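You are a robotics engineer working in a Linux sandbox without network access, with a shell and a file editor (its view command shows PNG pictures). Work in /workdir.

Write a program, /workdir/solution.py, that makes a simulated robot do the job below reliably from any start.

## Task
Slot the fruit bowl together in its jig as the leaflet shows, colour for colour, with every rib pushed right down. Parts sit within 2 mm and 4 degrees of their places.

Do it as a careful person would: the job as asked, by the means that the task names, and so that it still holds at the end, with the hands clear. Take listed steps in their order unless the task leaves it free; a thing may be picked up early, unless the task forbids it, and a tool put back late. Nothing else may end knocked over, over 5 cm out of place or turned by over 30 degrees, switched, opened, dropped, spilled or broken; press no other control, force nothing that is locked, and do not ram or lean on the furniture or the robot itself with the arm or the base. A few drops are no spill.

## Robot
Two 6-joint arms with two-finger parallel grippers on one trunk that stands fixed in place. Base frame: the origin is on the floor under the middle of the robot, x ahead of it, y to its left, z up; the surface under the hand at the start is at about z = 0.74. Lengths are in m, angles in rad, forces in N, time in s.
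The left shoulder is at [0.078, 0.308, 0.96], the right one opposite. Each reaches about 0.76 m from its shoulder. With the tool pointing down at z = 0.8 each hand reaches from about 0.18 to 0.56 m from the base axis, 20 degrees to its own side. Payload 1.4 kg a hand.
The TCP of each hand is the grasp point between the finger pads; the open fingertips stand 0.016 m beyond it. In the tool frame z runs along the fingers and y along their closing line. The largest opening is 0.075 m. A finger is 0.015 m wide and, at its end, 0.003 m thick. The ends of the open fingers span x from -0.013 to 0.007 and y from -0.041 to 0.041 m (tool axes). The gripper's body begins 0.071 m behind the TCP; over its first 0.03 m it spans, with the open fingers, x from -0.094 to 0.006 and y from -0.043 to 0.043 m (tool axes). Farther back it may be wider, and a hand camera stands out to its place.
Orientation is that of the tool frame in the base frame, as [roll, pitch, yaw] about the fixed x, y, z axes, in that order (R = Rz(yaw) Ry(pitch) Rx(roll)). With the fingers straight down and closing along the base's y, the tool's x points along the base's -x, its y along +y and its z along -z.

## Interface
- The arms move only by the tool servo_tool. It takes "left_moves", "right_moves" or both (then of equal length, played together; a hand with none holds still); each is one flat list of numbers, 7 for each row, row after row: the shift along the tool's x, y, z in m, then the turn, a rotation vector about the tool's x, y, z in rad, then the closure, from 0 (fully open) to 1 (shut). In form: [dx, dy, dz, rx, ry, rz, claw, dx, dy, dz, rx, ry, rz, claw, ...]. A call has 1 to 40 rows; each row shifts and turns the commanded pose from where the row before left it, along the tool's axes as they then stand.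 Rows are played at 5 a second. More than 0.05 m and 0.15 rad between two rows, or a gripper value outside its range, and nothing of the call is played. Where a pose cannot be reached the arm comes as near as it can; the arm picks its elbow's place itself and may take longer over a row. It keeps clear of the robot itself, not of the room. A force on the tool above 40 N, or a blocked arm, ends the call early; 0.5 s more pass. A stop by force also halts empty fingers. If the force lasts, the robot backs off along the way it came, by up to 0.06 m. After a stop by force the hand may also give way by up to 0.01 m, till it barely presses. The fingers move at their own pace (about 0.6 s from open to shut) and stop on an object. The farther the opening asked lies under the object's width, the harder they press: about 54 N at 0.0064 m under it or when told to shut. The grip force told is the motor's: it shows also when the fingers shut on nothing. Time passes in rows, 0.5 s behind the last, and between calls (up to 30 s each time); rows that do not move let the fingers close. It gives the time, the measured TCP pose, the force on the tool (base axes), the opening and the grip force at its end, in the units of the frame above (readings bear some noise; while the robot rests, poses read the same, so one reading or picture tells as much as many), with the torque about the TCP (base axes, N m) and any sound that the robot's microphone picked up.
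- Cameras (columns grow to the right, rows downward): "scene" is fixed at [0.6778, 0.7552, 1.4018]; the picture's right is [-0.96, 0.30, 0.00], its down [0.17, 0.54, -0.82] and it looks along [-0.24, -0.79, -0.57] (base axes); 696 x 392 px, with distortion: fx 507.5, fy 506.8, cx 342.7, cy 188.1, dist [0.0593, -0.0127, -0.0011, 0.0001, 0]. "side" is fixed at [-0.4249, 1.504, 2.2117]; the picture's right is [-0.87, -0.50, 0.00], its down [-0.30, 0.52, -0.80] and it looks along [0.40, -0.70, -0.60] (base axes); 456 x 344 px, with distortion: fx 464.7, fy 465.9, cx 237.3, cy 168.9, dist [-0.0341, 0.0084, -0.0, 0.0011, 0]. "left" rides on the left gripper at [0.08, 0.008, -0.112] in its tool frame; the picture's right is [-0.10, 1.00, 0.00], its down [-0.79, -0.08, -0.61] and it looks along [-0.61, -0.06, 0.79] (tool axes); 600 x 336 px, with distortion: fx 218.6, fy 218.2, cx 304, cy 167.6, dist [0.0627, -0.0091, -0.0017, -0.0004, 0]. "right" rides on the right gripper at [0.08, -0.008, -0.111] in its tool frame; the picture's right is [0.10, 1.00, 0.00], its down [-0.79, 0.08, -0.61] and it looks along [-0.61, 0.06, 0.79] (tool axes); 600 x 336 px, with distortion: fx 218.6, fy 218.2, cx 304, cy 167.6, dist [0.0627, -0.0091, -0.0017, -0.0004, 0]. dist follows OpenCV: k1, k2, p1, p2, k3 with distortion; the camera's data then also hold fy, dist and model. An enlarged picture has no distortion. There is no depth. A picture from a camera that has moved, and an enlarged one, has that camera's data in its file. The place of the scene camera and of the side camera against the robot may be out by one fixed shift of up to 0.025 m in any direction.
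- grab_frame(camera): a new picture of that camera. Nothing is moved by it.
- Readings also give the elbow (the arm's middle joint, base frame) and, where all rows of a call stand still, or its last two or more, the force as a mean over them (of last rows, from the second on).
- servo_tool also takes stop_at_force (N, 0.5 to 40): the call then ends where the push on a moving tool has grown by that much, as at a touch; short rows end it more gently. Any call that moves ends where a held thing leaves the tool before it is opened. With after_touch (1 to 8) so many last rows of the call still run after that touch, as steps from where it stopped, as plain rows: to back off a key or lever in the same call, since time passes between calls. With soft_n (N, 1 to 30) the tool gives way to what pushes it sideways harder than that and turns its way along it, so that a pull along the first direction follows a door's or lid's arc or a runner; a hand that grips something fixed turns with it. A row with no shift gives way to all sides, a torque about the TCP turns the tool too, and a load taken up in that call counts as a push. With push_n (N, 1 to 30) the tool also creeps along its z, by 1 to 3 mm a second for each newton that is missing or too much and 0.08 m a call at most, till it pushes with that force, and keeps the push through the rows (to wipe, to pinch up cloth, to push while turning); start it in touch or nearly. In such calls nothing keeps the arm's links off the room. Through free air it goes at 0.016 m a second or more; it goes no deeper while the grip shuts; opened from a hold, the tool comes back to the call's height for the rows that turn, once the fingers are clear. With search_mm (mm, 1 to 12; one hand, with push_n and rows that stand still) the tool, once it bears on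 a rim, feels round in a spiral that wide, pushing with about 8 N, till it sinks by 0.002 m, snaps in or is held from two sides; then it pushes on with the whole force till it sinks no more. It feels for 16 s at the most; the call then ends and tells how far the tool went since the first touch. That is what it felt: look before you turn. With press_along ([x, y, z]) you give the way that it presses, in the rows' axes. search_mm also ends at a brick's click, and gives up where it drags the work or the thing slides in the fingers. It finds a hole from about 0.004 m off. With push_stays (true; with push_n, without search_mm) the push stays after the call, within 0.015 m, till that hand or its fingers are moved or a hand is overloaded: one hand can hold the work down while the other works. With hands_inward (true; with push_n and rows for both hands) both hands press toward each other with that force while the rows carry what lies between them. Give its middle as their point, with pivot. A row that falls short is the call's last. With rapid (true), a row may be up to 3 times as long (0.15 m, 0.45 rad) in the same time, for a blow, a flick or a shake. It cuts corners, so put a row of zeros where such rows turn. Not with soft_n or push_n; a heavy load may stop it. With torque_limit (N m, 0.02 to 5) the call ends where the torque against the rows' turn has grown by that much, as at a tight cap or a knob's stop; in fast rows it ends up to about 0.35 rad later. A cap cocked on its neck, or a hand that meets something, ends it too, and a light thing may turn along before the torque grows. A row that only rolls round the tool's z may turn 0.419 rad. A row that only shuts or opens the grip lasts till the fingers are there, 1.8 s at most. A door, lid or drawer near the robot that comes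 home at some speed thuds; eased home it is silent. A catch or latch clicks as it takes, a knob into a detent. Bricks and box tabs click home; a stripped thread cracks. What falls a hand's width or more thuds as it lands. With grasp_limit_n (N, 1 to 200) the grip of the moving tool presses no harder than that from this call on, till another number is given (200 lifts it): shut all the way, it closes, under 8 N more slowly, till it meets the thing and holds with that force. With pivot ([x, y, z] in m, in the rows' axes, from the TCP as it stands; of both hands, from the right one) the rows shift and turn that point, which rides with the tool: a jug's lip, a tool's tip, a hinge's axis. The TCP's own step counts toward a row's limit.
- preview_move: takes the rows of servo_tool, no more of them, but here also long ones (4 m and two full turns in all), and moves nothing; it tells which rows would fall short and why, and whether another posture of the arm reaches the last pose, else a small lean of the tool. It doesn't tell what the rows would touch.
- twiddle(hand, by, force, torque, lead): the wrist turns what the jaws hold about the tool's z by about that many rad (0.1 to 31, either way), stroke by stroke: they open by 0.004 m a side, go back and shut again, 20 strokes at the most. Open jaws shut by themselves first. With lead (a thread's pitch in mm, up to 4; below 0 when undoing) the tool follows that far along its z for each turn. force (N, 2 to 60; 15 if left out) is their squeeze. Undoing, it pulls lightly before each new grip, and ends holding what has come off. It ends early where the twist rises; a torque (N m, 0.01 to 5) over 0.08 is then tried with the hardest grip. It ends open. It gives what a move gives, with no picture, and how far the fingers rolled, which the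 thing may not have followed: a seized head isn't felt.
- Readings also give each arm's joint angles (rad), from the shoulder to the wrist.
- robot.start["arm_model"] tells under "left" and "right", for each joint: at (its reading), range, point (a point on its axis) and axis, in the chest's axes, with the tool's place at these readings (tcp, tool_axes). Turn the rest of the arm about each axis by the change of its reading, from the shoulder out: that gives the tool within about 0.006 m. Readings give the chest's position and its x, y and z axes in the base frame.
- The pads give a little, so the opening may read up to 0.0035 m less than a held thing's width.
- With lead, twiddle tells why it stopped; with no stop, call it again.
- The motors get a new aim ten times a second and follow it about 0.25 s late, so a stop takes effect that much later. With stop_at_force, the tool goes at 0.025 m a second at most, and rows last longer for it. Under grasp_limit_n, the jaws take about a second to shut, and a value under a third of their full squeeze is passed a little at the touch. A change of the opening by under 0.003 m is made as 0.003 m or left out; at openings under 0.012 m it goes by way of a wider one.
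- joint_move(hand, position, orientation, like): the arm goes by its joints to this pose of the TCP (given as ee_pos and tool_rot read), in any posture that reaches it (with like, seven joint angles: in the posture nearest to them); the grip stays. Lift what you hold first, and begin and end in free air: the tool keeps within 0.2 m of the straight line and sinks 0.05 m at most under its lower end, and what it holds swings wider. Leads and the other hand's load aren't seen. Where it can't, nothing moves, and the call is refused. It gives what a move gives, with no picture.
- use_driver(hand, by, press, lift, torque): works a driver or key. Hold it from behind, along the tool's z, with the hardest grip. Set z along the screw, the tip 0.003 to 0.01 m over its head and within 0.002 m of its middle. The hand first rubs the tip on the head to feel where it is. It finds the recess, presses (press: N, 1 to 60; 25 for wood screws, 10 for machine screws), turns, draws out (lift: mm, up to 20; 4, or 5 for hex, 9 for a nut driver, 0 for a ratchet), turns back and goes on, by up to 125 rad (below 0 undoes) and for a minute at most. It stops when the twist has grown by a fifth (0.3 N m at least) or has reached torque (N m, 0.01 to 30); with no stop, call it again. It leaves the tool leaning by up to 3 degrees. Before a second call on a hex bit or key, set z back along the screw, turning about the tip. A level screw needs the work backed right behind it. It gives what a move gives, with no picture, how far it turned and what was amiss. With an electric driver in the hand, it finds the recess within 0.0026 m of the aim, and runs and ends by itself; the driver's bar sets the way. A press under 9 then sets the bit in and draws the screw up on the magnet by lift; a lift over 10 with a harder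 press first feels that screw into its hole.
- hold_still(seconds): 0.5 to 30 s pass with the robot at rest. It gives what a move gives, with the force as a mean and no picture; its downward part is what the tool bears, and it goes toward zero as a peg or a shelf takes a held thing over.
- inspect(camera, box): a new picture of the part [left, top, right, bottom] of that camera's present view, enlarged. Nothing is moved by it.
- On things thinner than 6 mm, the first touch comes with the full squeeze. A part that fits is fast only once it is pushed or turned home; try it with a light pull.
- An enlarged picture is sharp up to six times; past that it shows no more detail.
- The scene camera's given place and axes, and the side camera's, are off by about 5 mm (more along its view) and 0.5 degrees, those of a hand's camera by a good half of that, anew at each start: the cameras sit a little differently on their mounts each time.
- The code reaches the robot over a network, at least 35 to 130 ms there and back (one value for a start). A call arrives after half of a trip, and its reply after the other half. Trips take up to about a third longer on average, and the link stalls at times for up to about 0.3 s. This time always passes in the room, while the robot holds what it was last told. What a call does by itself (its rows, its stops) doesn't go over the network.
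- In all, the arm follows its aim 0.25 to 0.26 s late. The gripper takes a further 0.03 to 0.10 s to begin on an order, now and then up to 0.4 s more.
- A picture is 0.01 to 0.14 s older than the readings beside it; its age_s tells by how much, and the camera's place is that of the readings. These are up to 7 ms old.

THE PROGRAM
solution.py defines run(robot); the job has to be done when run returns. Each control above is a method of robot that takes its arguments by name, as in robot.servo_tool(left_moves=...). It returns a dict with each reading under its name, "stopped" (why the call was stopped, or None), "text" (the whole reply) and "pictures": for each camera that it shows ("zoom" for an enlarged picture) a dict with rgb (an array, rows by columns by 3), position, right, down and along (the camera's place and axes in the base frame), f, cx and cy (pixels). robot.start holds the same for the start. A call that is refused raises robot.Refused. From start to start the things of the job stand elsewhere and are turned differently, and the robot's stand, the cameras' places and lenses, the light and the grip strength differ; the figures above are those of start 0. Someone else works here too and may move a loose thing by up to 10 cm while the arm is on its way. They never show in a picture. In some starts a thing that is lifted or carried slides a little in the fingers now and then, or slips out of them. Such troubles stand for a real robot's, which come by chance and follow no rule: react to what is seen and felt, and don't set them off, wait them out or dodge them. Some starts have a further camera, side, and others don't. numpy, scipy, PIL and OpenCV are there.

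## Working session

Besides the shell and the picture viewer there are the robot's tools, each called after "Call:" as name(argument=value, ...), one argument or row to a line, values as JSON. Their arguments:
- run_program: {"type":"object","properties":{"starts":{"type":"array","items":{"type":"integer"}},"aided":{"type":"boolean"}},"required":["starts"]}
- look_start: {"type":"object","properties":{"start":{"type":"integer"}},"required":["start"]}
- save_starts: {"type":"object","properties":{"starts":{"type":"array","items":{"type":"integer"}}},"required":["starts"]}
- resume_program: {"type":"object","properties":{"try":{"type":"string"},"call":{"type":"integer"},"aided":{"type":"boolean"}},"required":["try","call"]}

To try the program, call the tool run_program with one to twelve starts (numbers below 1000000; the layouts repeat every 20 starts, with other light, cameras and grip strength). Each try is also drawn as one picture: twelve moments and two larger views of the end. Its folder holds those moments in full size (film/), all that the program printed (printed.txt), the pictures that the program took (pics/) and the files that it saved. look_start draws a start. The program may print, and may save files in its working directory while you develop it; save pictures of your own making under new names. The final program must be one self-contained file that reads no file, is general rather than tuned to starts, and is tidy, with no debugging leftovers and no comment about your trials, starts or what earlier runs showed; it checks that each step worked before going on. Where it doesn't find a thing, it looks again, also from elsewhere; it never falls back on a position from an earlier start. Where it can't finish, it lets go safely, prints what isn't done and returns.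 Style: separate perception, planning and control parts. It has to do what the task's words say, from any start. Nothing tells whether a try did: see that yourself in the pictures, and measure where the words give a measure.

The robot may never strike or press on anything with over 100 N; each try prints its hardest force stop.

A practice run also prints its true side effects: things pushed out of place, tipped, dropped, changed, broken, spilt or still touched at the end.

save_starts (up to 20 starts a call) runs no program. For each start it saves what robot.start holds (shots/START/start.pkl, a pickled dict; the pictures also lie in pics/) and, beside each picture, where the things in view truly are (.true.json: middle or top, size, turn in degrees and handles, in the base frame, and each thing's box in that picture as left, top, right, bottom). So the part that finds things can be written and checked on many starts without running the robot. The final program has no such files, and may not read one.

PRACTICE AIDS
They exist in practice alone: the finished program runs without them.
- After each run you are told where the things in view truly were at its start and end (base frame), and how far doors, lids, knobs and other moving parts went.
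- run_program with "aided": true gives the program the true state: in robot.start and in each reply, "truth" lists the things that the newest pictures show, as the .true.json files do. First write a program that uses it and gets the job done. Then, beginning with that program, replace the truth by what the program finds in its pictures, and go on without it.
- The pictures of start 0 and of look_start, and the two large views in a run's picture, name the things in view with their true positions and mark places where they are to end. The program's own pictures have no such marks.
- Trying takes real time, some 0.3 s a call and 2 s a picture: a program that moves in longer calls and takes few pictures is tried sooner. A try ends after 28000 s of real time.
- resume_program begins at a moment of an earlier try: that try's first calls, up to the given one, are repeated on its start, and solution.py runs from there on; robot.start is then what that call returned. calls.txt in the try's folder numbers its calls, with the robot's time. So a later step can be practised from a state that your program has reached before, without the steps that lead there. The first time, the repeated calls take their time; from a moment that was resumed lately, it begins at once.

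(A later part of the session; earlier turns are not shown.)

```bash
cd /workdir && cat src/h_job.py
```

```text
# ======================================================================================
# Control: the job
# ======================================================================================

class Job:
    # Where a hand watches from: heading inward and elevation (degrees), distance (mm).
    WATCH, WATCH_HANDOVER = (52, 36, 350), (40, 30, 330)
    SEARCH = ((5, 62, 360), (35, 45, 380), (70, 58, 360))
    VARIANTS = ((0, 0, 0), (-15, 6, 20), (15, 0, 40))
    APPROACH = 45 * MM
    # How nearly a rib is to be in line with its slots, and how far above its goal it counts as blocked.
    IN_LINE, BLOCKED = sigma((0.7, 0.6, 3.5), (1.2, 0.8, 0.3)), 6 * MM

    def __init__(self, robot):
        self.robot = robot
        self.arms = [Arm(robot, "left"), Arm(robot, "right")]
        self.arms[0].partner, self.arms[1].partner = self.arms[::-1]
        self.scene = Scene(self.arms)
        self.troubles, self.failed_picks, self.put_off = [], [], []

    def holder(self):
        return next((arm for arm in self.arms if arm.rib), None)

    # ---- moving about and looking ----

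    def obstacles(self, arm):
        return np.r_[self.scene.obstacles(arm.rib), arm.partner.body.points()]

    def go(self, arm, goal):
        """Takes a hand to a pose if it has a free way there; says if it had."""
        way = next(filter(arm.can_follow, itertools.islice(ways(arm, goal, self.obstacles(arm)), 8)), None)
        if way is not None:
            arm.follow(way)
        return way is not None

    def travel(self, arm, goal):
        """Takes a hand to a pose; an empty partner makes room if need be."""
        other = arm.partner
        if not (self.go(arm, goal) or not other.rib and self.go(other, rest_pose(other)) and self.go(arm, goal)):
            raise Trouble(f"the {arm.side} hand has no free way")

    def rest(self, arm):
        if np.linalg.norm(gap(arm.body.pose, rest_pose(arm))[:3]) > 30 * MM:
            self.travel(arm, rest_pose(arm))

    def face(self, arm, viewpoint, target=None, normal=None):
        """Takes an empty hand to where its camera sees the target, or else the jig."""
        target = self.scene.jig.pose[:3, 3] if target is None else target
        goal = vantage(arm, target, self.obstacles(arm), *viewpoint, normal)
        if goal is None:
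            raise Trouble(f"the {arm.side} hand has no place to look from")
        self.travel(arm, goal)
        if arm.opening < WIDEST:
            arm.set_opening(WIDEST)

    def look(self, arms, loose=(), focus=None, loaded=False):
        """Takes pictures with these hands and brings the scene up to date; gives the views and their fit."""
        views = [arm.view(None if arm.rib else focus) for arm in arms]
        pinches_before = {arm: arm.pinch() for arm in arms if arm.rib}
        fit = self.scene.fix(arms, views, loose, loaded)
        if fit is None:
            raise Trouble("the pictures don't show what was expected")
        for arm, before in pinches_before.items():
            if (np.abs(gap(before, arm.pinch())) > sigma(7, 6)).any():
                raise Trouble(f"the {arm.rib.pattern.name} slid in the {arm.side} hand")
        return views, fit

    def bowl_focus(self, *extra):
        return np.concatenate([carry(self.scene.jig.pose, corners(self.scene.jig.solids[1:])), *extra])

    # ---- finding things ----

    def jig_sightings(self):
        """Gives the jig as one camera after another shows it, with the hands moved about in between."""
        for spot, inward in ((None, 0), ((0.18, 0.48, 1.0), 0), ((0.28, 0.27, 1.0), 40)):
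            for arm in self.arms if spot else []:
                position = np.multiply(spot, (1, arm.outward, 1))
                arm.move(line(arm.body.pose, tool_pose(position, -inward * arm.outward * DEG, inward / 3 * DEG)))
            for camera in [name for name in ("scene", "side") if name in self.robot.start["pictures"]]:
                picture = self.robot.grab_frame(camera=camera)["pictures"][camera]
                yield find_jig(View(picture, Body(pose=camera_pose(picture))), sigma(12, 0.6))
            for arm in self.arms if inward else []:
                yield find_jig(arm.view(), sigma(10, 3))

    def calibrate(self, arm):
        """Looks at the jig from several sides; says if it was seen where it is thought to be."""
        seen = 0
        for viewpoint in ((55, 55, 420), (75, 45, 380), (45, 38, 400)):
            with contextlib.suppress(Trouble):
                self.face(arm, viewpoint)
                seen += self.scene.orient(arm, arm.view())
        return seen >= 2

    def survey(self):
        scene = self.scene
        for scene.jig in filter(None, self.jig_sightings()):
            if all(self.calibrate(arm) for arm in self.arms):
                break
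        else:
            raise Trouble("the jig was not found")
        for (aside, inward), arm in itertools.product(((250, 0), (280, 20), (190, -15), (380, 0)), self.arms):
            if len(scene.racks) < len(KINDS):
                target = scene.jig.pose[:3, 3] + np.array([-15, aside * arm.outward, 0]) * MM
                with contextlib.suppress(Trouble):
                    self.face(arm, (inward, 55, 380), target)
                    (view,), _ = self.look([arm])
                    scene.add_rack(view, target)
        if len(scene.racks) < len(KINDS):
            raise Trouble("the racks of ribs were not found")
        for arm in self.arms:
            self.face(arm, (25, 45, 400), scene.jig.pose[:3, 3] + Y * arm.outward * 90 * MM)
        loose = [(rack, flat(1.5, 0.3)) for rack in scene.racks.values()]
        loose += [(rib, sigma((3, 1, 0.2), (1.5, 0.2, 0.4))) for rib in scene.ribs]
        if scene.name_woods(self.look(self.arms, loose)[0]):
            self.look(self.arms, loose)

    def stills(self, target, viewpoints, focus=None):
        """Views of the target by each hand in turn, which stay good after the hands have moved on."""
        stills = []
        for arm in self.arms:
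            self.rest(arm.partner)
            for viewpoint in viewpoints:
                with contextlib.suppress(Trouble):
                    self.face(arm, viewpoint, target)
                    (view,), _ = self.look([arm], focus=focus)
                    stills.append(view.still([hand.body for hand in self.arms]))
        return stills

    def take_stock(self):
        """Looks over the bowl and the racks; ribs that aren't in their places count as lost."""
        scene, views = self.scene, []
        for aside in (0, 200, -200):
            views += self.stills(carry(scene.jig.pose, Y * aside * MM), self.SEARCH[:2])
        if views:
            ribs = [rib for rib in scene.ribs if not rib.lost]
            fit = Fit(views, scene.things(), [Belief(rib, sigma(1.5, 1)) for rib in ribs], (4, 3, 3))
            note("STOCK", len(views), np.array([fit.support(rib) for rib in ribs]) * 100)
            scene.lose([rib for rib in ribs if fit.belies([rib], None, 0.3)])

    def find_again(self, rib):
        """Looks for a lost rib: first round where it was last, then all over the work place."""
        scene, views = self.scene, []
        seats = [seat for pattern, seat in scene.vacancies() if pattern is rib.pattern]
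        slots = [rack.pose @ slot for rack in scene.racks.values() for slot in rack_slots(len(rack.solids) - 2)]
        hints = np.array([rib.pose] + seats + slots)
        for spot in [rib.middle(), *carry(scene.jig.pose, grid((-50, -200), (0, -300, 300), 0))]:
            views += self.stills(np.r_[spot[:2], TABLE_HEIGHT], self.SEARCH)
            keep("stills", scene, views, rib)
            if views and find_rib(views, scene.things(), rib, hints) > 0.4:
                views += self.stills(rib.middle(), ((25, 58, 320),), rib.points())
                support = Fit(views, scene.things() + [rib], [Belief(rib, sigma(3, 3))], (4, 3, 3)).support(rib)
                note("FOUND", rib.pattern.name, "%.2f" % support, gap(scene.jig.pose, rib.pose)[:3] / MM, Rotation.from_matrix(rib.pose[:3, :3]).as_euler("xyz", degrees=True))
                if support > 0.4:
                    rib.lost = False
                    scene.seats.update((rib, facing(seat, rib)) for seat in seats if is_in_slots(rib, seat))
                    return
        raise Hopeless(f"the {rib.pattern.name} is not to be found")

    # ---- handling a rib ----

    def close_in(self, arm, rib, grasp, lookers):
        """Slides the open fingers onto their hold and shuts them; backs off again if that doesn't work."""
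        try:
            for back in (24 * MM, 0):
                goal = grasp.tool(rib.pose, back)
                arm.move_straight(goal)
                arm.settle(goal, sigma((1.5, 1.2, 1.5), 1.2), 4)
                self.look(lookers)
            error = gap(grasp.tool(rib.pose), arm.body.pose)
            arm.set_opening(0)
            note("grasp", arm.side, error / U6, "width", arm.width, span(rib.pattern, grasp.hold))
            if abs(arm.width - span(rib.pattern, grasp.hold)) > (2 if by_faces(grasp.hold) else 5):
                raise Trouble(f"the {arm.side} hand missed the {rib.pattern.name}")
        except Trouble:
            arm.set_opening(grasp.opening)
            arm.move_straight(grasp.tool(rib.pose, self.APPROACH))
            rib.lost = not self.holder()
            raise
        arm.partner.rib = None
        arm.rib, arm.grip = rib, inv(grasp.hold @ nudge(error * IN_PLANE) @ arm.calibration.mount())
        arm.update()

    def pick_up(self, rib, route):
        choice = route.best_pick(rib, self.failed_picks)
        if choice is None or len(self.failed_picks) > 3:
            rib.lost, self.failed_picks = True, []
            self.put_off.append(rib)
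            raise Trouble(f"the {rib.pattern.name} can't be taken hold of")
        arm, rib.pose, grasp = choice
        note("PICK", rib.pattern.name, arm.side, fingertip(grasp.hold) / MM, grasp.hold[:3, 2], grasp.opening, round(rotvec(grasp.righting[:3, :3])[0] / DEG), "tool", grasp.tool(rib.pose)[:3, 2])
        self.failed_picks.append((arm, grasp.tool(rib.pose)))
        for hand in self.arms:
            hand.take_aim()
        self.rest(arm.partner)
        arm.set_opening(grasp.opening)
        self.travel(arm, grasp.tool(rib.pose, self.APPROACH))
        views, fit = self.look([arm], [(rib, sigma((1, 1, 0.3), (2, 0.3, 0.7)))])
        note("presence %.2f" % fit.support(rib), np.array(fit.tally([rib])), gap(choice[1], rib.pose) / U6)
        if fit.belies([rib], None, 0.25):
            rib.lost = True
            raise Trouble(f"the {rib.pattern.name} is not where it was")
        if self.scene.name_woods(views):
            raise Trouble("some ribs were taken for the wrong wood")
        self.close_in(arm, rib, grasp, [arm])
        if self.scene.row_of(rib) is None:
            arm.rise(30 * MM)
        self.failed_picks.pop()

    def hand_over(self, giver, place, hold):
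        rib, taker, grasp = giver.rib, giver.partner, Grasp(hold, THICKNESS + HANDOVER_PLAY)
        note("HAND OVER", taker.side, fingertip(hold) / MM, gap(shift(*self.scene.jig.pose[:3, 3]), place) / U6)
        self.rest(taker)
        self.travel(giver, place @ giver.hold())
        self.face(taker, self.WATCH_HANDOVER, rib.middle() - Z * 40 * MM, rib.pose[:3, 1])
        self.look(self.arms)
        taker.set_opening(grasp.opening)
        self.travel(taker, grasp.tool(rib.pose, self.APPROACH))
        self.look(self.arms)
        away = inv(giver.hold()) @ backed(giver.hold(), 40 * MM)
        self.close_in(taker, rib, grasp, self.arms)
        giver.let_go(HANDOVER_PLAY)
        giver.move_straight(giver.body.pose @ away, free=False)
        self.rest(giver)

    def put_down(self, arm):
        rib, goal = arm.rib, resting_place(arm, self.obstacles(arm))
        if goal is None:
            raise Trouble(f"there is no place to put the {rib.pattern.name} down")
        note("PUT DOWN", goal[:3, 3] / MM)
        self.travel(arm, raised(goal, 30 * MM))
        arm.move_straight(goal, 5, free=False)
        arm.let_go(PICK_PLAY)
        rib.lost = True
        arm.move_straight(arm.body.pose @ shift(z=-self.APPROACH), 8, free=False)

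    def align(self, arm, goal, focus):
        """Brings the held rib as near as it will come to a pose close by, as both cameras show it; gives the error."""
        for tries in range(5):
            self.look(self.arms, focus=focus)
            error = gap(goal, arm.rib.pose)
            note(" align", error / U6)
            blocked = tries > 0 and error[2] > self.BLOCKED
            if blocked or tries == 4 or (np.abs(error) < (1.3 if tries < 3 else 2.2) * self.IN_LINE).all():
                return error
            arm.settle(goal, self.IN_LINE, 8)

    def watch(self, arm, seat):
        """Has the other hand watch the held rib at a seat; gives the points that its pictures are to show."""
        rib, viewpoint = arm.rib, np.add(self.WATCH, self.VARIANTS[len(self.troubles) % len(self.VARIANTS)])
        first = rib.pattern.entry_heights()[0]
        self.face(arm.partner, viewpoint, seat[:3, 3] + Z * first / 2, seat[:3, 1])
        focus = self.bowl_focus(rib.points(seat), rib.points(raised(seat, first)))
        _, fit = self.look(self.arms, focus=focus, loaded=stands_in(rib, seat))
        gone = [other for other in self.scene.seats if fit.belies([other], None, 0.12)]
        if gone:
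            self.scene.lose(gone)
            raise Trouble(f"the {gone[0].pattern.name} has left its seat")
        return focus

    def draw_out(self, arm, row):
        """Lifts the held rib out of a row of slots. It is levelled first, since a cocked rib drags others along."""
        focus, error = self.watch(arm, row), gap(row, arm.rib.pose)
        note("DRAW OUT", error / U6)
        row, clear = row @ shift(x=error[0] * (abs(error[0]) > 4 * MM)), arm.rib.pattern.entry_heights()[0] + 5 * MM
        for height in np.arange(max(0, error[2]), clear, 15 * MM):
            arm.move_straight(raised(row, height) @ arm.hold(), 4, free=False)
            self.align(arm, raised(row, height), focus)
        arm.rise(30 * MM)

    def line_up(self, arm, seat, lean, focus):
        """Brings the held rib to the mouth of its slots, lifting it no more than need be; gives the error left."""
        first, gate = arm.rib.pattern.entry_heights()
        heights = [first, gate] if offset(arm.rib, seat)[2] > gate + 3 * MM else [gate]
        for height in heights:
            goal, free = leaning(seat, height + 4 * MM, lean), not stands_in(arm.rib, seat)
            if arm.rib.pose[2, 3] < goal[2, 3]:
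                arm.move_straight(leaning(seat, height + 4 * MM + (first - gate) / 3, lean) @ arm.hold(), 4, free=False)
            arm.move_straight(goal @ arm.hold(), 8 if free else 4, free)
            error = self.align(arm, goal, focus)
            if error[2] > self.BLOCKED:
                break
        return error

    def set_in(self, arm, seat, lean):
        """Lowers the held rib into its slots and lets go once it is seen to be in."""
        rib, pattern = arm.rib, arm.rib.pattern
        first, gate = pattern.entry_heights()
        note("SET IN lean", lean / DEG, arm.calibration.posture(leaning(seat, gate, lean) @ arm.hold())[0] * 100)
        if not stands_in(rib, seat):
            self.travel(arm, leaning(seat, first + 25 * MM, lean) @ arm.hold())
        focus, aim = self.watch(arm, seat), mouth(seat, pattern, self.scene.jig)
        for tries in range(5):
            if is_in_slots(rib, seat):
                high, error = offset(rib, seat)[2] + 3 * MM, np.zeros(6)
            else:
                high, error = gate + 2 * MM, self.line_up(arm, aim, lean, focus)
            if error[2] > self.BLOCKED:
                continue
            # What is left of the error is kept: to reverse a joint on the way down would do more harm.
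            kept = nudge(np.clip(error, -2 * self.IN_LINE, 2 * self.IN_LINE) * (1, 1, 0, 1, 0, 1)) @ arm.hold()
            low = max(release_height(pattern, seat @ arm.hold(), self.scene.obstacles(rib)), 3 * MM if lean else 0)
            way = way_in(pattern, aim, lean, high, low, tries)
            arm.move([pose @ kept for pose in way], 3 if tries or pattern.blunt_height() else 4, free=False)
            self.look(self.arms, focus=focus, loaded=True)
            error = gap(seat, rib.pose)
            note("down", tries, "low", round(low / MM), error / U6)
            if pattern.is_engaged(error[2], error[4]):
                arm.play([(arm.aim + arm.q) / 2])
                arm.let_go(RELEASE_PLAY)
                self.scene.seats[rib] = seat
                arm.rise(35 * MM)
                return
        raise Trouble(f"the {pattern.name} does not go into its slots")

    def bring(self, rib, seat):
        """Takes the rib from where it is, in a hand or not, to its seat."""
        route = Route(self.arms, rib.pattern, seat, self.scene.jig, self.scene.obstacles(rib))
        if not self.holder():
            self.pick_up(rib, route)
        for _ in range(4):
            arm = self.holder()
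            action, *details = route.next_step(arm, arm.hold())
            row = self.scene.row_of(rib)
            if row is not None and not (action == "set in" and np.allclose(row, details[0])):
                self.draw_out(arm, row)
            if action == "set in":
                return self.set_in(arm, *details)
            if action is None:
                break
            self.hand_over(arm, *details)
        self.put_down(self.holder())
        raise Trouble(f"no hold on the {rib.pattern.name} led to its seat")

    def press(self, rib):
        """Pushes a rib that stands proud down with shut fingertips."""
        choice = pressing_pose(self.arms, rib, self.scene.obstacles(rib))
        if choice is None:
            raise Trouble(f"the {rib.pattern.name} can't be pressed")
        arm, tool = choice
        touch = carry(inv(rib.pose), fingertip(tool))
        depth = min(fingertip(tool)[2] - self.scene.seats[rib][2, 3] - touch[2], 15 * MM) + 12 * MM
        note("PRESS", rib.pattern.name, arm.side, touch / MM, depth / MM)
        self.rest(arm.partner)
        self.travel(arm, raised(tool, 30 * MM))
        arm.set_opening(0)
        arm.move_straight(raised(tool, 8 * MM))
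        for _ in range(2):
            self.look([arm])
            arm.settle(raised(tool, 8 * MM), sigma((2, 0.8, 2), 1.5), 3)
        arm.move_straight(raised(tool, -depth), 3, free=False)
        arm.move_straight(raised(tool, 30 * MM), 8, free=False)

    def check_bowl(self, in_view):
        """Sees that the ribs set in so far are right down, pressing if need be; gives those that aren't."""
        seats = self.scene.seats
        for presses_left in (3, 2, 1, 0):
            for arm in [] if in_view else self.arms:
                self.face(arm, self.WATCH)
            focus = self.bowl_focus(*(rib.points(seat) for rib, seat in seats.items()))
            strays = self.scene.strays([arm.view(focus) for arm in self.arms])
            if strays is None:
                raise Trouble("the bowl is not seen")
            proud = [rib for rib, support in strays.items() if support > 0.3 and is_in_slots(rib, seats[rib])]
            if not presses_left or not strays or not (proud or in_view):
                self.scene.lose(set(strays) - set(proud))
                return list(strays)
            if not in_view:
                self.press(proud[0])
            in_view = False

    # ---- the whole job ----

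    def free_hand(self):
        """Lets go of a rib that is still held: where it is if it stands in slots, else on the table."""
        arm = self.holder()
        if arm and self.scene.row_of(arm.rib) is None:
            self.put_down(arm)
        elif arm:
            arm.rib.lost = True
            arm.let_go(RELEASE_PLAY)
            arm.rise(35 * MM)

    def recover(self):
        """Takes empty hands aside and finds lost ribs. After the same trouble three times, it doubts all the ribs."""
        afresh = self.troubles.count(self.troubles[-1]) % 3 == 0
        if afresh or any(rib.lost for rib in self.scene.ribs):
            self.free_hand()
        for arm in self.arms:
            if not arm.rib:
                if arm.opening == 0:
                    arm.let_go(RELEASE_PLAY)
                self.rest(arm)
        if afresh:
            self.take_stock()
        for rib in self.scene.ribs:
            if rib.lost:
                self.find_again(rib)

    def fill(self, count):
        """Works till so many ribs are in the bowl and the last is right down; gives earlier ones that are not."""
        scene, self.troubles, self.failed_picks, self.put_off = self.scene, [], [], []
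        unsettled = False
        while len(self.troubles) < 15:
            keep("mark", scene)
            try:
                if unsettled:
                    self.recover()
                unsettled, adding = False, len(scene.seats) < count
                if adding:
                    self.bring(*next_task(scene, self.put_off))
                last = list(scene.seats)[-1]
                strays = self.check_bowl(in_view=adding)
                if last in strays:
                    scene.seats.pop(last, None)
                unseated = [rib for rib in strays if rib not in scene.seats]
                if unseated:
                    raise Trouble(f"the {unseated[0].pattern.name} is not right down")
                if len(scene.seats) >= count:
                    return strays
            except Trouble as trouble:
                print(f"Trying again: {trouble}.")
                note("TROUBLE", trouble)
                self.troubles.append(str(trouble))
                unsettled = True
        raise Hopeless(self.troubles[-1])

    def assemble(self):
        self.survey()
        for count in range(len(self.scene.ribs)):
            self.fill(count + 1)
        strays = self.fill(len(self.scene.ribs))
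        if strays:
            raise Hopeless("not right down: " + ", ".join(rib.pattern.name for rib in strays))

    def withdraw(self):
        """Lets go of what a hand still holds, and takes both hands aside."""
        with contextlib.suppress(Trouble, self.robot.Refused):
            self.free_hand()
        for arm in self.arms if self.scene.jig else []:
            with contextlib.suppress(Trouble, self.robot.Refused):
                self.rest(arm)


def run(robot):
    job = Job(robot)
    try:
        job.assemble()
        print("The bowl is together, with every rib right down.")
    except (Trouble, Hopeless, robot.Refused) as trouble:
        total = sum(len(pattern.seats()) for pattern in PATTERNS)
        print(f"The bowl is not finished: {trouble}. {len(job.scene.seats)} of its {total} ribs are set in.")
    job.withdraw()
```

```bash
cd /workdir && cat src/f_plan.py
```

```text
# ======================================================================================
# Planning: room and reach
# ======================================================================================

AMPLE = 30 * MM


def tool_pose(position, heading, tilt):
    """The fingers point down, swung by `tilt` toward `heading`; the camera is behind them."""
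    return frame(position, turn(Z * heading) @ turn(-Y * tilt) @ np.diag([-1.0, 1.0, -1.0]))


def corners(solids):
    return np.concatenate([solid.corners for solid in solids])


def nearby(points, pose, distance):
    return points[np.linalg.norm(points - pose[:3, 3], axis=1) < distance]


def clearance(solids, pose, points):
    """The least distance (m) between convex solids at this pose and the points, or AMPLE if that is less."""
    extent, local = corners(solids).T, pose[:3, :3].T @ points.T - (pose[:3, 3] @ pose[:3, :3])[:, None]
    close = (local > extent.min(1, keepdims=True) - AMPLE) & (local < extent.max(1, keepdims=True) + AMPLE)
    local = local[:, close.all(0)].T
    return min([AMPLE] + [solid.distance(local) for solid in solids])


def room(solids, pose, points):
    """The clearance from the points and from the table."""
    return min(carry(pose, corners(solids))[:, 2].min() - TABLE_HEIGHT, clearance(solids, pose, points))


def crowding(distance, least=1.5 * MM):
    return np.inf if distance < least else (max(0, 10 - distance / MM) / 3.5) ** 2


def strain(arm, tools):
    """How awkward these tool poses are for an arm: 0 if easy, infinite if out of reach."""
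    q, miss = arm.calibration.posture(tools, arm.chain.rest)
    margin = np.minimum(q - arm.chain.low, arm.chain.high - q)
    cost = ((np.maximum(0, 0.25 - margin) / 0.15) ** 2).sum(-1)
    cost = cost + (np.maximum(0, 1.05 - q[..., 2]) / 0.2) ** 2 + (np.maximum(0, 0.85 - q[..., 2]) / 0.1) ** 2
    return np.where(miss < 0.5 * MM, cost, np.inf)


def ranked(costs):
    """The indices of the finite costs, the lowest first."""
    return np.argsort(costs)[:np.isfinite(costs).sum()]


def rest_pose(arm):
    return tool_pose((0.28, 0.36 * arm.outward, TABLE_HEIGHT + 0.24), -30 * arm.outward * DEG, 12 * DEG)


def jostling(arm, tools):
    """How much an arm at these tool poses would be in the way of the other, also as that lowers a rib."""
    other = arm.partner
    points = np.concatenate([other.chain.limb(other.q) - Z * drop * MM for drop in ((0, 40, 80) if other.rib else (0,))])
    own = arm.chain.limb(arm.calibration.posture(tools, arm.chain.rest)[0])
    return (np.maximum(0, 165 * MM - np.linalg.norm(own[:, :, None] - points, axis=-1).min((1, 2))) / (12 * MM)) ** 2


def gaze(arm, target, heading, elevation, distance):
    """The tool pose whose camera sees the target from so far off, in the half of its picture free of fingers."""
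    tool = tool_pose((0, 0, 0), heading, 70 * DEG - elevation)
    sight = turn(Z * heading) @ (np.cos(elevation), 0, -np.sin(elevation))
    tool[:3, 3] = target - distance * sight - (tool @ arm.calibration.told_mount)[:3, 3]
    return tool


def vantage(arm, target, points, inward, elevation, distance, normal=None):
    """An easy pose, clear of the points, from which the camera sees the target about as wished (degrees, mm).

    A face with the given normal is not to be seen edge-on.
    """
    tools, costs = [], []
    for aside, up, back in itertools.product(range(-50, 51, 10), (-6, 0, 8, 16), (-40, 0, 40, 80)):
        heading = (aside - inward * arm.outward) * DEG
        tools.append(gaze(arm, target, heading, (elevation + up) * DEG, (distance + back) * MM))
        costs.append((aside / 20) ** 2 + (up / 10) ** 2 + (back / (50 if back > 0 else 25)) ** 2)
    tools = np.array(tools)
    costs = costs + strain(arm, tools) + jostling(arm, tools)
    if normal is not None:
        sights = (tools @ arm.calibration.told_mount)[:, :3, 3] - target
        costs += (np.maximum(0, 0.45 - np.abs(sights @ normal) / np.linalg.norm(sights, axis=1)) / 0.1) ** 2
    return next((tools[k] for k in ranked(costs) if room(gripper(WIDEST).solids, tools[k], points) >= AMPLE), None)


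def travel_room(arm, tool, points):
    """The room round the hand and the rib in it, if it were at this pose."""
    space = room(arm.body.solids, tool, points)
    return min(space, room([arm.rib.pattern.hull], tool @ inv(arm.hold()), points)) if arm.rib else space


def ways(arm, goal, points):
    """Gives rows of postures that lead up, across and down to the goal; low and roomy ones first."""
    calibration, start, wanted = arm.calibration, arm.body.pose, 20 * MM
    middles = [None] + [calibration.posture(raised(rest_pose(arm), 0.04) @ spin(Z, twist * DEG))[0] for twist in (0, -50, 50)]

    def leg(end, height):
        """The postures from an end upward, as far as it is in reach, and how much of the end's room they keep."""
        q, miss = calibration.posture(np.array([end] + line(end, raised(end, max(0, height - end[2, 3])), 12)))
        q = q[:max(1, np.argmax(np.r_[miss, 1] > (6 + 2.5 * np.arange(len(q) + 1)) * MM))]
        spaces = [travel_room(arm, tool, points) for tool in calibration.tool(q)]
        return q, min(spaces) / min(spaces[0], wanted) if spaces[0] > 5 * MM else 1.0

    tight = []
    for middle, height in itertools.product(middles, min(start[2, 3], goal[2, 3]) + np.arange(0, 200, 20) * MM):
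        if middle is None or height > max(start[2, 3], goal[2, 3]) + 40 * MM:
            (up, kept_up), (down, kept_down) = leg(start, height), leg(goal, height)
            stops = [up[-1], down[-1]] if middle is None else [up[-1], middle, down[-1]]
            across = np.concatenate([np.linspace(a, b, 2 + int(np.abs(b - a).max() / 0.04)) for a, b in zip(stops, stops[1:])])
            share = min(kept_up, kept_down, *(travel_room(arm, tool, points) / wanted for tool in calibration.tool(across)))
            way = np.r_[up, across, down[::-1]]
            if share > 0.85:
                note("way", arm.side, round(share, 2), round(height, 3), middle is not None)
                yield way
            elif share > 0.25:
                tight.append((share, way))
    for share, way in sorted(tight, key=lambda entry: -entry[0]):
        note("way tight", arm.side, round(share, 2))
        yield way


def correction(jacobian, error, tolerance):
    """The joint turns that best remove an error, leaving alone joints whose friction would do more harm than good."""
    J, error = jacobian / tolerance[:, None], error / tolerance
    harm = (J ** 2).sum(0) * (np.array([1.6, 4, 3, 2, 2, 2]) * 1e-3) ** 2
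    best = np.inf, None
    for chosen in map(np.array, itertools.product((0, 1), repeat=6)):
        K = J * chosen
        turns = np.linalg.solve(K.T @ K + np.eye(6) / 0.2 ** 2, K.T @ error)
        cost = ((error - K @ turns) ** 2).sum() + harm @ chosen
        if cost < best[0] and chosen.any():
            best = cost, turns
    return best[1]


# ======================================================================================
# Planning: holds on a rib (tool poses in the rib's frame) and its route to the seat
# ======================================================================================

# How much wider (mm) than the rib the fingers stand to pick it up, to hand it over and to let it go in the bowl.
PICK_PLAY, TIGHT_PLAY, HANDOVER_PLAY, RELEASE_PLAY = 14, 6, 24, 8


def span(pattern, hold):
    """How wide (mm) the rib is between the fingers."""
    x = fingertip(hold)[0] / MM
    return THICKNESS if by_faces(hold) else round((pattern.top(x) - pattern.bottom(x)) * abs(hold[2, 1]))


def backed(hold, distance):
    """The pose, so far off, from which the open fingers slide onto a hold."""
    return raised(hold, distance) if by_faces(hold) and hold[2, 2] < -0.4 else hold @ shift(z=-distance)


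def pinch(x, z, tilt):
    """The hold by the faces with the fingertips at this place (mm) that heads along the rib's x."""
    return tool_pose((x * MM, 0, z * MM), 0, tilt * DEG) @ shift(z=-FINGERTIP * MM)


@functools.cache
def pinches(pattern):
    """The holds from above, by which a rib can be set in, and their costs."""
    holds, costs = [], []
    for tilt, x, bite in itertools.product(range(0, 61, 5), np.arange(-110.5, 52, 8.5), (10, 14, 20)):
        hold = pinch(x, pattern.top(x) - bite, tilt)
        space = clearance(gripper(THICKNESS + HANDOVER_PLAY).housing, hold, pattern.solid.points)
        on_slot = pattern.kind == "long" and np.abs(pattern.crossings - x).min() < 6 and bite < 20
        if abs(x) < pattern.half_length - 20 and space > 4 * MM and not on_slot:
            holds.append(hold)
            costs.append(crowding(space) + ((20 - bite) / 8) ** 2 + ((tilt - 25) / 22) ** 2)
    return np.array(holds), np.array(costs)


@functools.cache
def rescue_holds(pattern):
    """Holds for a rib that has fallen, by its faces from any side or by its edges, and their costs."""
    holds, costs = [], []
    for x in np.arange(-136, 137, 17):
        top, bottom = pattern.top(x), pattern.bottom(x)
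        if abs(x) > pattern.half_length - 8 or np.abs(pattern.crossings - x).min() < 6:
            continue
        for tilt, z in itertools.product(range(0, 360, 15), (top - 9, (top + bottom) / 2, bottom + 9)):
            hold = pinch(x, z, tilt)
            along, _, up = hold[:3, 3] / MM + hold[:3, 2] * (FINGERTIP - 8)
            if abs(along) < pattern.half_length and pattern.bottom(along) < up < pattern.top(along):
                holds.append(hold)
                costs.append((x / 80) ** 2 + 2 * (z != (top + bottom) / 2))
        slopes = np.arctan([pattern.top(x + 1) - top, pattern.bottom(x + 1) - bottom])
        if np.ptp(slopes) < 24 * DEG:
            middle = shift(x * MM, 0, (top + bottom) / 2 * MM) @ spin(Y, -slopes.mean()) @ spin(X, 90 * DEG)
            for heading, tilt, beyond in itertools.product((0, np.pi), range(-20, 51, 10), (0, 7)):
                depth = THICKNESS / 2 + beyond - 6.5 * abs(np.sin(tilt * DEG))
                holds.append(middle @ tool_pose((0, 0, -depth * MM), heading, tilt * DEG) @ shift(z=-FINGERTIP * MM))
                costs.append((x / 45) ** 2 + (tilt / 30) ** 2 + 2 * (beyond == 0))
    spaces = [clearance(gripper(WIDEST).housing, hold, pattern.solid.points) for hold in holds]
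    return np.array(holds), np.add(costs, [crowding(space, 6 * MM) for space in spaces])


@dataclasses.dataclass
class Grasp:
    """How a hand takes a rib. The fingers right a leaning rib as they shut, turning it by `righting`."""

    hold: np.ndarray
    opening: int
    righting: np.ndarray = dataclasses.field(default_factory=lambda: np.eye(4))

    def tool(self, pose, back=0.0):
        return pose @ self.righting @ backed(self.hold, back)


def righted(holds, angle):
    """For each hold, the rib's turn about its length between the fingers."""
    pivots = np.tile(np.eye(4), (len(holds), 1, 1))
    pivots[:, :3, 3] = (holds @ shift(z=(FINGERTIP - 7) * MM))[:, :3, 3]
    return pivots @ spin(X, angle) @ inv(pivots)


def leaning(seat, height, lean):
    """A rib's pose so high over its seat, leaning as far toward `lean` as the combs allow there."""
    engaged = max(0.1, COMB_HEIGHT - COMB_FLOOR - CHAMFER - height / MM)
    most = 0.9 * (SLOT - THICKNESS) / engaged
    pivot = shift(z=COMB_FLOOR * MM)
    return raised(seat, height) @ pivot @ spin(X, np.clip(lean, -most, most)) @ inv(pivot)


def mouth(seat, pattern, jig):
    """Where a rib is aimed. A short one is aimed a little outward, where the long ones rise and guide it better."""
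    outward = (seat[:3, 3] - jig.pose[:3, 3]) * (0.007 if pattern.kind == "short" else 0)
    return frame(outward) @ seat


def swaying(seat, lean, high, low, sway):
    """A rib's poses from one height over its seat down to another, swaying to all sides so as not to catch."""
    steps = zip(np.arange(high, low, -MM), itertools.cycle((Y, -Y, X, -X)))
    return [leaning(seat, height, lean) @ frame(sway * side) for height, side in steps] + [leaning(seat, low, lean)]


def hooking(seat, catch, reach):
    """A rib's poses that hook its blunt end teeth in turn over the ribs below, and draw those inward."""
    return [raised(seat, catch + (depth + lift) * MM) @ shift(x=end * outward * reach) @ spin(Y, end * dip * DEG)
            for end, depth in ((1, 1), (-1, -1.5), (1, -4), (-1, -6.5))
            for lift, outward, dip in ((1.25, 1, 0), (0, 1, 2), (0, -1, 2))]


def way_in(pattern, seat, lean, high, low, tries):
    """A rib's poses on its way into its slots. The more tries have failed, the wider it sways and the harder it pushes."""
    sway, low, catch = (1 + tries / 2) * MM * (tries > 0), low - min(tries, 2) * 3 * MM, pattern.blunt_height()
    if catch is None:
        return swaying(seat, lean, high, low, sway)
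    return (swaying(seat, lean, high, catch + 4 * MM, sway) + hooking(seat, catch, max(2 * MM, sway))
            + [raised(seat, min(height, catch - 8 * MM)) for height in (catch, low)])


def release_height(pattern, tool, points):
    """How high over this pose the fingers stop, so as to keep clear of the points with the rib well in its slots."""
    most = 0.42 * pattern.entry_heights()[1]
    solids = gripper(THICKNESS + RELEASE_PLAY).solids
    return next((h for h in np.arange(0, most, MM) if room(solids, raised(tool, h), points) > 0.5 * MM), most)


def passing(holds):
    """Roughly the cost of a handover from each of these holds (rows) to each, the hands facing each other."""
    ahead = carry(holds, corners(gripper(THICKNESS + HANDOVER_PLAY).solids))[..., 0].max(1)
    apart = -np.add.outer(ahead, ahead) / MM
    cost = Route.HANDOVER + (np.maximum(0, 45 - apart) / 15) ** 2 + (fingertip(holds)[:, :1] / (120 * MM)) ** 2
    return np.where(apart > 20, cost, np.inf)


@functools.cache
def attitudes():
    """Ways in which a rib may be held out, and how much each departs from upright."""
    angles = np.array(list(itertools.product(range(-180, 180, 15), (-50, -25, 0, 25, 50), range(0, 360, 10))))
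    poses = np.tile(np.eye(4), (len(angles), 1, 1))
    poses[:, :3, :3] = Rotation.from_euler("xyz", angles, degrees=True).as_matrix()
    return poses, (angles[:, 0] / 90) ** 2 + (angles[:, 1] / 20) ** 2


def unease(arm, hold):
    """For each of the attitudes, a first guess at how badly it suits an arm with this hold."""
    easy = tool_pose((0, 0, 0), -75 * arm.outward * DEG, 25 * DEG)
    turned = easy[:3, :3].T @ attitudes()[0][:, :3, :3] @ hold[:3, :3]
    return 5 * (1 - turned[:, 2, 2]) + 2 * (1 - turned[:, 1, 1])


class Route:
    """The best ways for a rib to get to its seat, from where it is or from a hold, by handovers if need be."""

    HANDOVER, RESCUE = 3.5, 20

    def __init__(self, arms, pattern, seat, jig, points):
        self.arms, self.pattern, self.points = arms, pattern, points
        self.holds, self.costs = pinches(pattern)
        self.near = nearby(points, seat, 0.2)
        self.spots = jig.pose[:3, 3] + np.array(list(itertools.product((-120, -80, -40), (-80, -40, 0, 40, 80), (105, 160)))) * MM
        self.spot_costs = (((self.spots - jig.pose[:3, 3]) / MM - (-70, 0, 105)) ** 2 / (80 ** 2, 100 ** 2, 50 ** 2)).sum(1)
        # A long rib may lean as it enters the combs, which spares the arm some reach.
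        leans = np.array((0, -4, 4, -8, 8, -12, 12) if pattern.kind == "long" else (0,)) * DEG
        self.entries = [(pose, lean) for pose in (seat, seat @ FLIP) for lean in leans]
        self.passing = passing(self.holds)
        own = {arm: self.setting(arm, self.holds).min(0) + self.costs for arm in arms}
        self.onward = {arm: np.minimum(own[arm], self.costs + (self.passing + own[arm.partner]).min(1)) for arm in arms}

    def setting(self, arm, holds, least=1.5 * MM):
        """The cost of setting the rib in by each entry (rows) with each hold."""
        gate, solids = self.pattern.entry_heights()[1], gripper(THICKNESS + RELEASE_PLAY).solids
        table = np.array([strain(arm, leaning(seat, gate, lean) @ holds) + 0.8 * abs(lean) / DEG for seat, lean in self.entries])
        lifts = (0, 4) if self.pattern.kind == "long" else (4, 8, 11)
        for k in ranked(table.min(0)):
            row = table[:, k].argmin()
            tool = self.entries[row][0] @ holds[k]
            cost = min(crowding(room(solids, raised(tool, lift * MM), self.near), least) + (lift / 7) ** 2 for lift in lifts)
            table[:, k] = np.where(np.arange(len(table)) == row, table[row, k] + cost, np.inf)
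        return table + (fingertip(holds)[:, 0] / (45 * MM)) ** 2

    def pick(self, arm, pose, holds, costs, angles, shunned):
        """The cost and the best grasp on the rib at this pose among these holds, with it righted by one of the angles."""
        near, own = nearby(self.points, pose, 0.33), self.pattern.solid.points
        rightings = np.concatenate([righted(holds, angle * DEG) for angle in angles])
        costs = np.add.outer((np.array(angles) / 15) ** 2, costs).ravel()
        angles, holds = np.repeat(angles, len(holds)), np.tile(holds, (len(angles), 1, 1))
        tools = pose @ rightings @ holds
        upright = np.abs(tools[:, 2, 1]) < np.abs((pose @ holds)[:, 2, 1])
        costs[(tools[:, 2, 2] > -0.15) | (angles != 0) & ~(upright & by_faces(holds))] = np.inf
        costs += (np.maximum(0, tools[:, 2, 2] + 0.55) / 0.07) ** 2
        for tool in shunned:
            costs += 10 * np.exp(-((gap(tool, tools) / sigma(70, 40)) ** 2).sum(1))
        usable = ranked(costs)
        if len(usable):
            costs[usable] += strain(arm, tools[usable])
        best = np.inf, None
        for k, (play, extra) in itertools.product(ranked(costs), ((PICK_PLAY, 0), (TIGHT_PLAY, 8))):
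            if costs[k] + extra >= best[0]:
                continue
            grasp = Grasp(holds[k], span(self.pattern, holds[k]) + play + round(16 * abs(np.tan(angles[k] * DEG))), rightings[k])
            solids, space = gripper(grasp.opening).solids, AMPLE
            for back in np.array([2, 20, 45]) * MM:
                if space > -MM:
                    space = min(space, room(solids, grasp.tool(pose, back), near))
                    if angles[k]:
                        space = min(space, clearance(solids, grasp.tool(np.eye(4), back), own) + 2 * MM)
            cost = costs[k] + extra + crowding(space, -MM) * (1 if space > 1.5 * MM else 4)
            if cost < best[0] and np.isfinite(strain(arm, grasp.tool(pose, 45 * MM))):
                best = cost, grasp
        return best

    def best_pick(self, rib, failures):
        """The best (arm, rib pose, grasp) to pick the rib up with, unlike the (arm, tool pose) pairs that failed."""
        odd_holds, odd_costs = rescue_holds(self.pattern)
        best, choice = np.inf, None
        for fallen, arm, pose in itertools.product((False, True), self.arms, (rib.pose, rib.pose @ FLIP)):
            onward = np.minimum(self.onward[arm], (self.passing + self.onward[arm.partner]).min(1))
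            holds, costs, angles = self.holds, self.costs + np.minimum(onward, self.RESCUE), [0]
            if fallen:
                holds, costs = np.r_[holds, odd_holds], np.r_[costs, odd_costs + self.RESCUE]
                angles = [0, -15, 15, -30, 30, -45, 45]
            if not fallen or best > self.RESCUE:
                cost, grasp = self.pick(arm, pose, holds, costs, angles, [tool for by, tool in failures if by is arm])
                if cost < best:
                    best, choice = cost, (arm, pose, grasp)
        note("pick cost %.1f" % best)
        return choice

    def meeting(self, giver, given, taken):
        """The cost and the pose of the best place in free air to hand the rib over from one hold to another."""
        taker, (poses, costs) = giver.partner, attitudes()
        costs = costs + unease(giver, given) + unease(taker, taken)
        chosen = np.argsort(costs)[:24]
        places = np.concatenate([frame(spot) @ poses[chosen] for spot in self.spots])
        costs = np.add.outer(self.spot_costs, costs[chosen] - costs.min()).ravel()
        wrists = [(places @ hold @ shift(z=-0.2))[:, 1, 3] for hold in (given, taken)]
        costs[(wrists[0] - wrists[1]) * giver.outward < 0.17] = np.inf
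        for arm, hold, back in itertools.product((giver, taker), (given, taken), (0, 45 * MM)):
            usable = ranked(costs)
            if (arm is giver) == (hold is given) and len(usable):
                costs[usable] += strain(arm, places[usable] @ backed(hold, back))
        for k in ranked(costs):
            parts = [([self.pattern.hull], places[k])] + [(gripper(WIDEST).solids, places[k] @ hold) for hold in (given, taken)]
            if all(room(solids, pose, self.points) > 22 * MM for solids, pose in parts):
                return costs[k], places[k]
        return np.inf, None

    def handover(self, giver, given):
        """The cost of the best handover from this hold on, its place and the other hand's hold."""
        taker, holds = giver.partner, np.r_[self.holds, FLIP @ self.holds]
        costs = self.HANDOVER + np.tile(self.onward[taker], 2)
        giving = Body(gripper(min(WIDEST, span(self.pattern, given) + HANDOVER_PLAY)).solids)
        before, after = giving.points(given), giving.points(backed(given, 40 * MM))
        solids, guesses = gripper(THICKNESS + HANDOVER_PLAY).solids, np.zeros(len(holds))
        attitude_costs = attitudes()[1] + unease(giver, given)
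        for k in ranked(costs):
            space = min(clearance(solids, holds[k], np.r_[before, after]), clearance(solids, backed(holds[k], 45 * MM), before))
            costs[k] += ((AMPLE - space) / (6 * MM)) ** 2 if space > 15 * MM else np.inf
            guesses[k] = (attitude_costs + unease(taker, holds[k])).min()
        best = np.inf, np.inf, None, None
        for tried, k in enumerate(ranked(costs + guesses)[:400:4]):
            if best[2] is None or tried < 10 and costs[k] + guesses[k] < best[0] - 1:
                effort, place = self.meeting(giver, given, holds[k])
                best = min(best, (costs[k] + guesses[k] + effort, costs[k], place, holds[k]), key=lambda entry: entry[0])
        note("handover %.1f %.1f" % best[:2])
        return best[1:]

    def next_step(self, arm, hold):
        """What to do with the rib in this hold: ("set in", seat, lean), ("hand over", place, hold) or (None,)."""
        direct = self.setting(arm, hold[None], least=-MM)[:, 0] if by_faces(hold) else np.array([np.inf])
        note("next step %.1f" % direct.min(), arm.side, fingertip(hold) / MM)
        if not direct.min() < self.HANDOVER + self.onward[arm.partner].min() + 2:
            cost, place, taken = self.handover(arm, hold)
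            if cost + 2 < direct.min():
                return "hand over", place, taken
        return ("set in", *self.entries[direct.argmin()]) if np.isfinite(direct.min()) else (None,)


def next_task(scene, put_off):
    """The next (rib, seat) in the leaflet's order; ribs that were put off and seats that are covered come later."""
    def rank(task):
        rib, seat = task
        loose = [other.points() for other in scene.ribs if other is not rib and other not in scene.seats]
        covered = any(clearance([rib.pattern.hull], raised(seat, height * MM), points) < 0
                      for points in loose for height in (0, 25, 50))
        return not any(hand.rib is rib for hand in scene.hands), covered, put_off.count(rib)

    vacancies = scene.vacancies()
    return min(((rib, seat) for pattern, seat in vacancies for rib in scene.ribs
                if pattern.kind == vacancies[0][0].kind and rib.pattern is pattern and rib not in scene.seats), key=rank)


def pressing_pose(arms, rib, points):
    """The best (arm, tool pose) to touch the rib's higher half with shut fingertips; None if there is no way."""
    best, choice = np.inf, None
    for arm, pose in itertools.product(arms, (rib.pose, rib.pose @ FLIP)):
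        wish = np.clip(pose[2, 0] / (0.5 * DEG), -1, 1) * 70
        places = [(x, tilt) for x in np.arange(-102, 103, 17) for tilt in range(0, 51, 10)
                  if np.abs(rib.pattern.crossings - x).min() > 6 and abs(x) < rib.pattern.half_length - 10]
        tools = pose @ np.array([pinch(x, rib.pattern.top(x), tilt) for x, tilt in places])
        costs = strain(arm, tools) + [((x - wish) / 30) ** 2 + (tilt / 25) ** 2 for x, tilt in places]
        for tool, cost in zip(tools, costs):
            if cost < best and room(gripper(0).solids, raised(tool, 8 * MM), np.r_[points, rib.points()]) > 2 * MM:
                best, choice = cost, (arm, tool)
    return choice


def resting_place(arm, points):
    """A tool pose that has the held rib lying as flat as it can on a free part of the table; None if there is none."""
    hull, solids, poses = arm.rib.pattern.hull, arm.body.solids, attitudes()[0]
    poses = poses[(poses @ arm.hold())[:, 2, 2] < -0.6]
    poses = poses[np.argsort(np.ptp(carry(poses, hull.corners)[..., 2], axis=1))[:72]]
    lowest = np.minimum(carry(poses, hull.corners)[..., 2].min(1), carry(poses @ arm.hold(), corners(solids))[..., 2].min(1))
    poses[:, 2, 3] = TABLE_HEIGHT - lowest
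    spots = grid(range(300, 580, 40), np.arange(-240, 541, 60) * arm.outward, 0)
    places = np.concatenate([frame(spot) @ poses for spot in spots])
    tools = places @ arm.hold()
    costs = strain(arm, tools) + 5 * np.linalg.norm(tools[:, :3, 3] - arm.body.pose[:3, 3], axis=1)
    costs[carry(places, hull.corners)[..., 0].min(1) < TABLE_EDGE + 50 * MM] = np.inf
    return next((tools[k] for k in ranked(costs)
                 if min(clearance([hull], places[k], points), clearance(solids, tools[k], points)) > 25 * MM), None)
```

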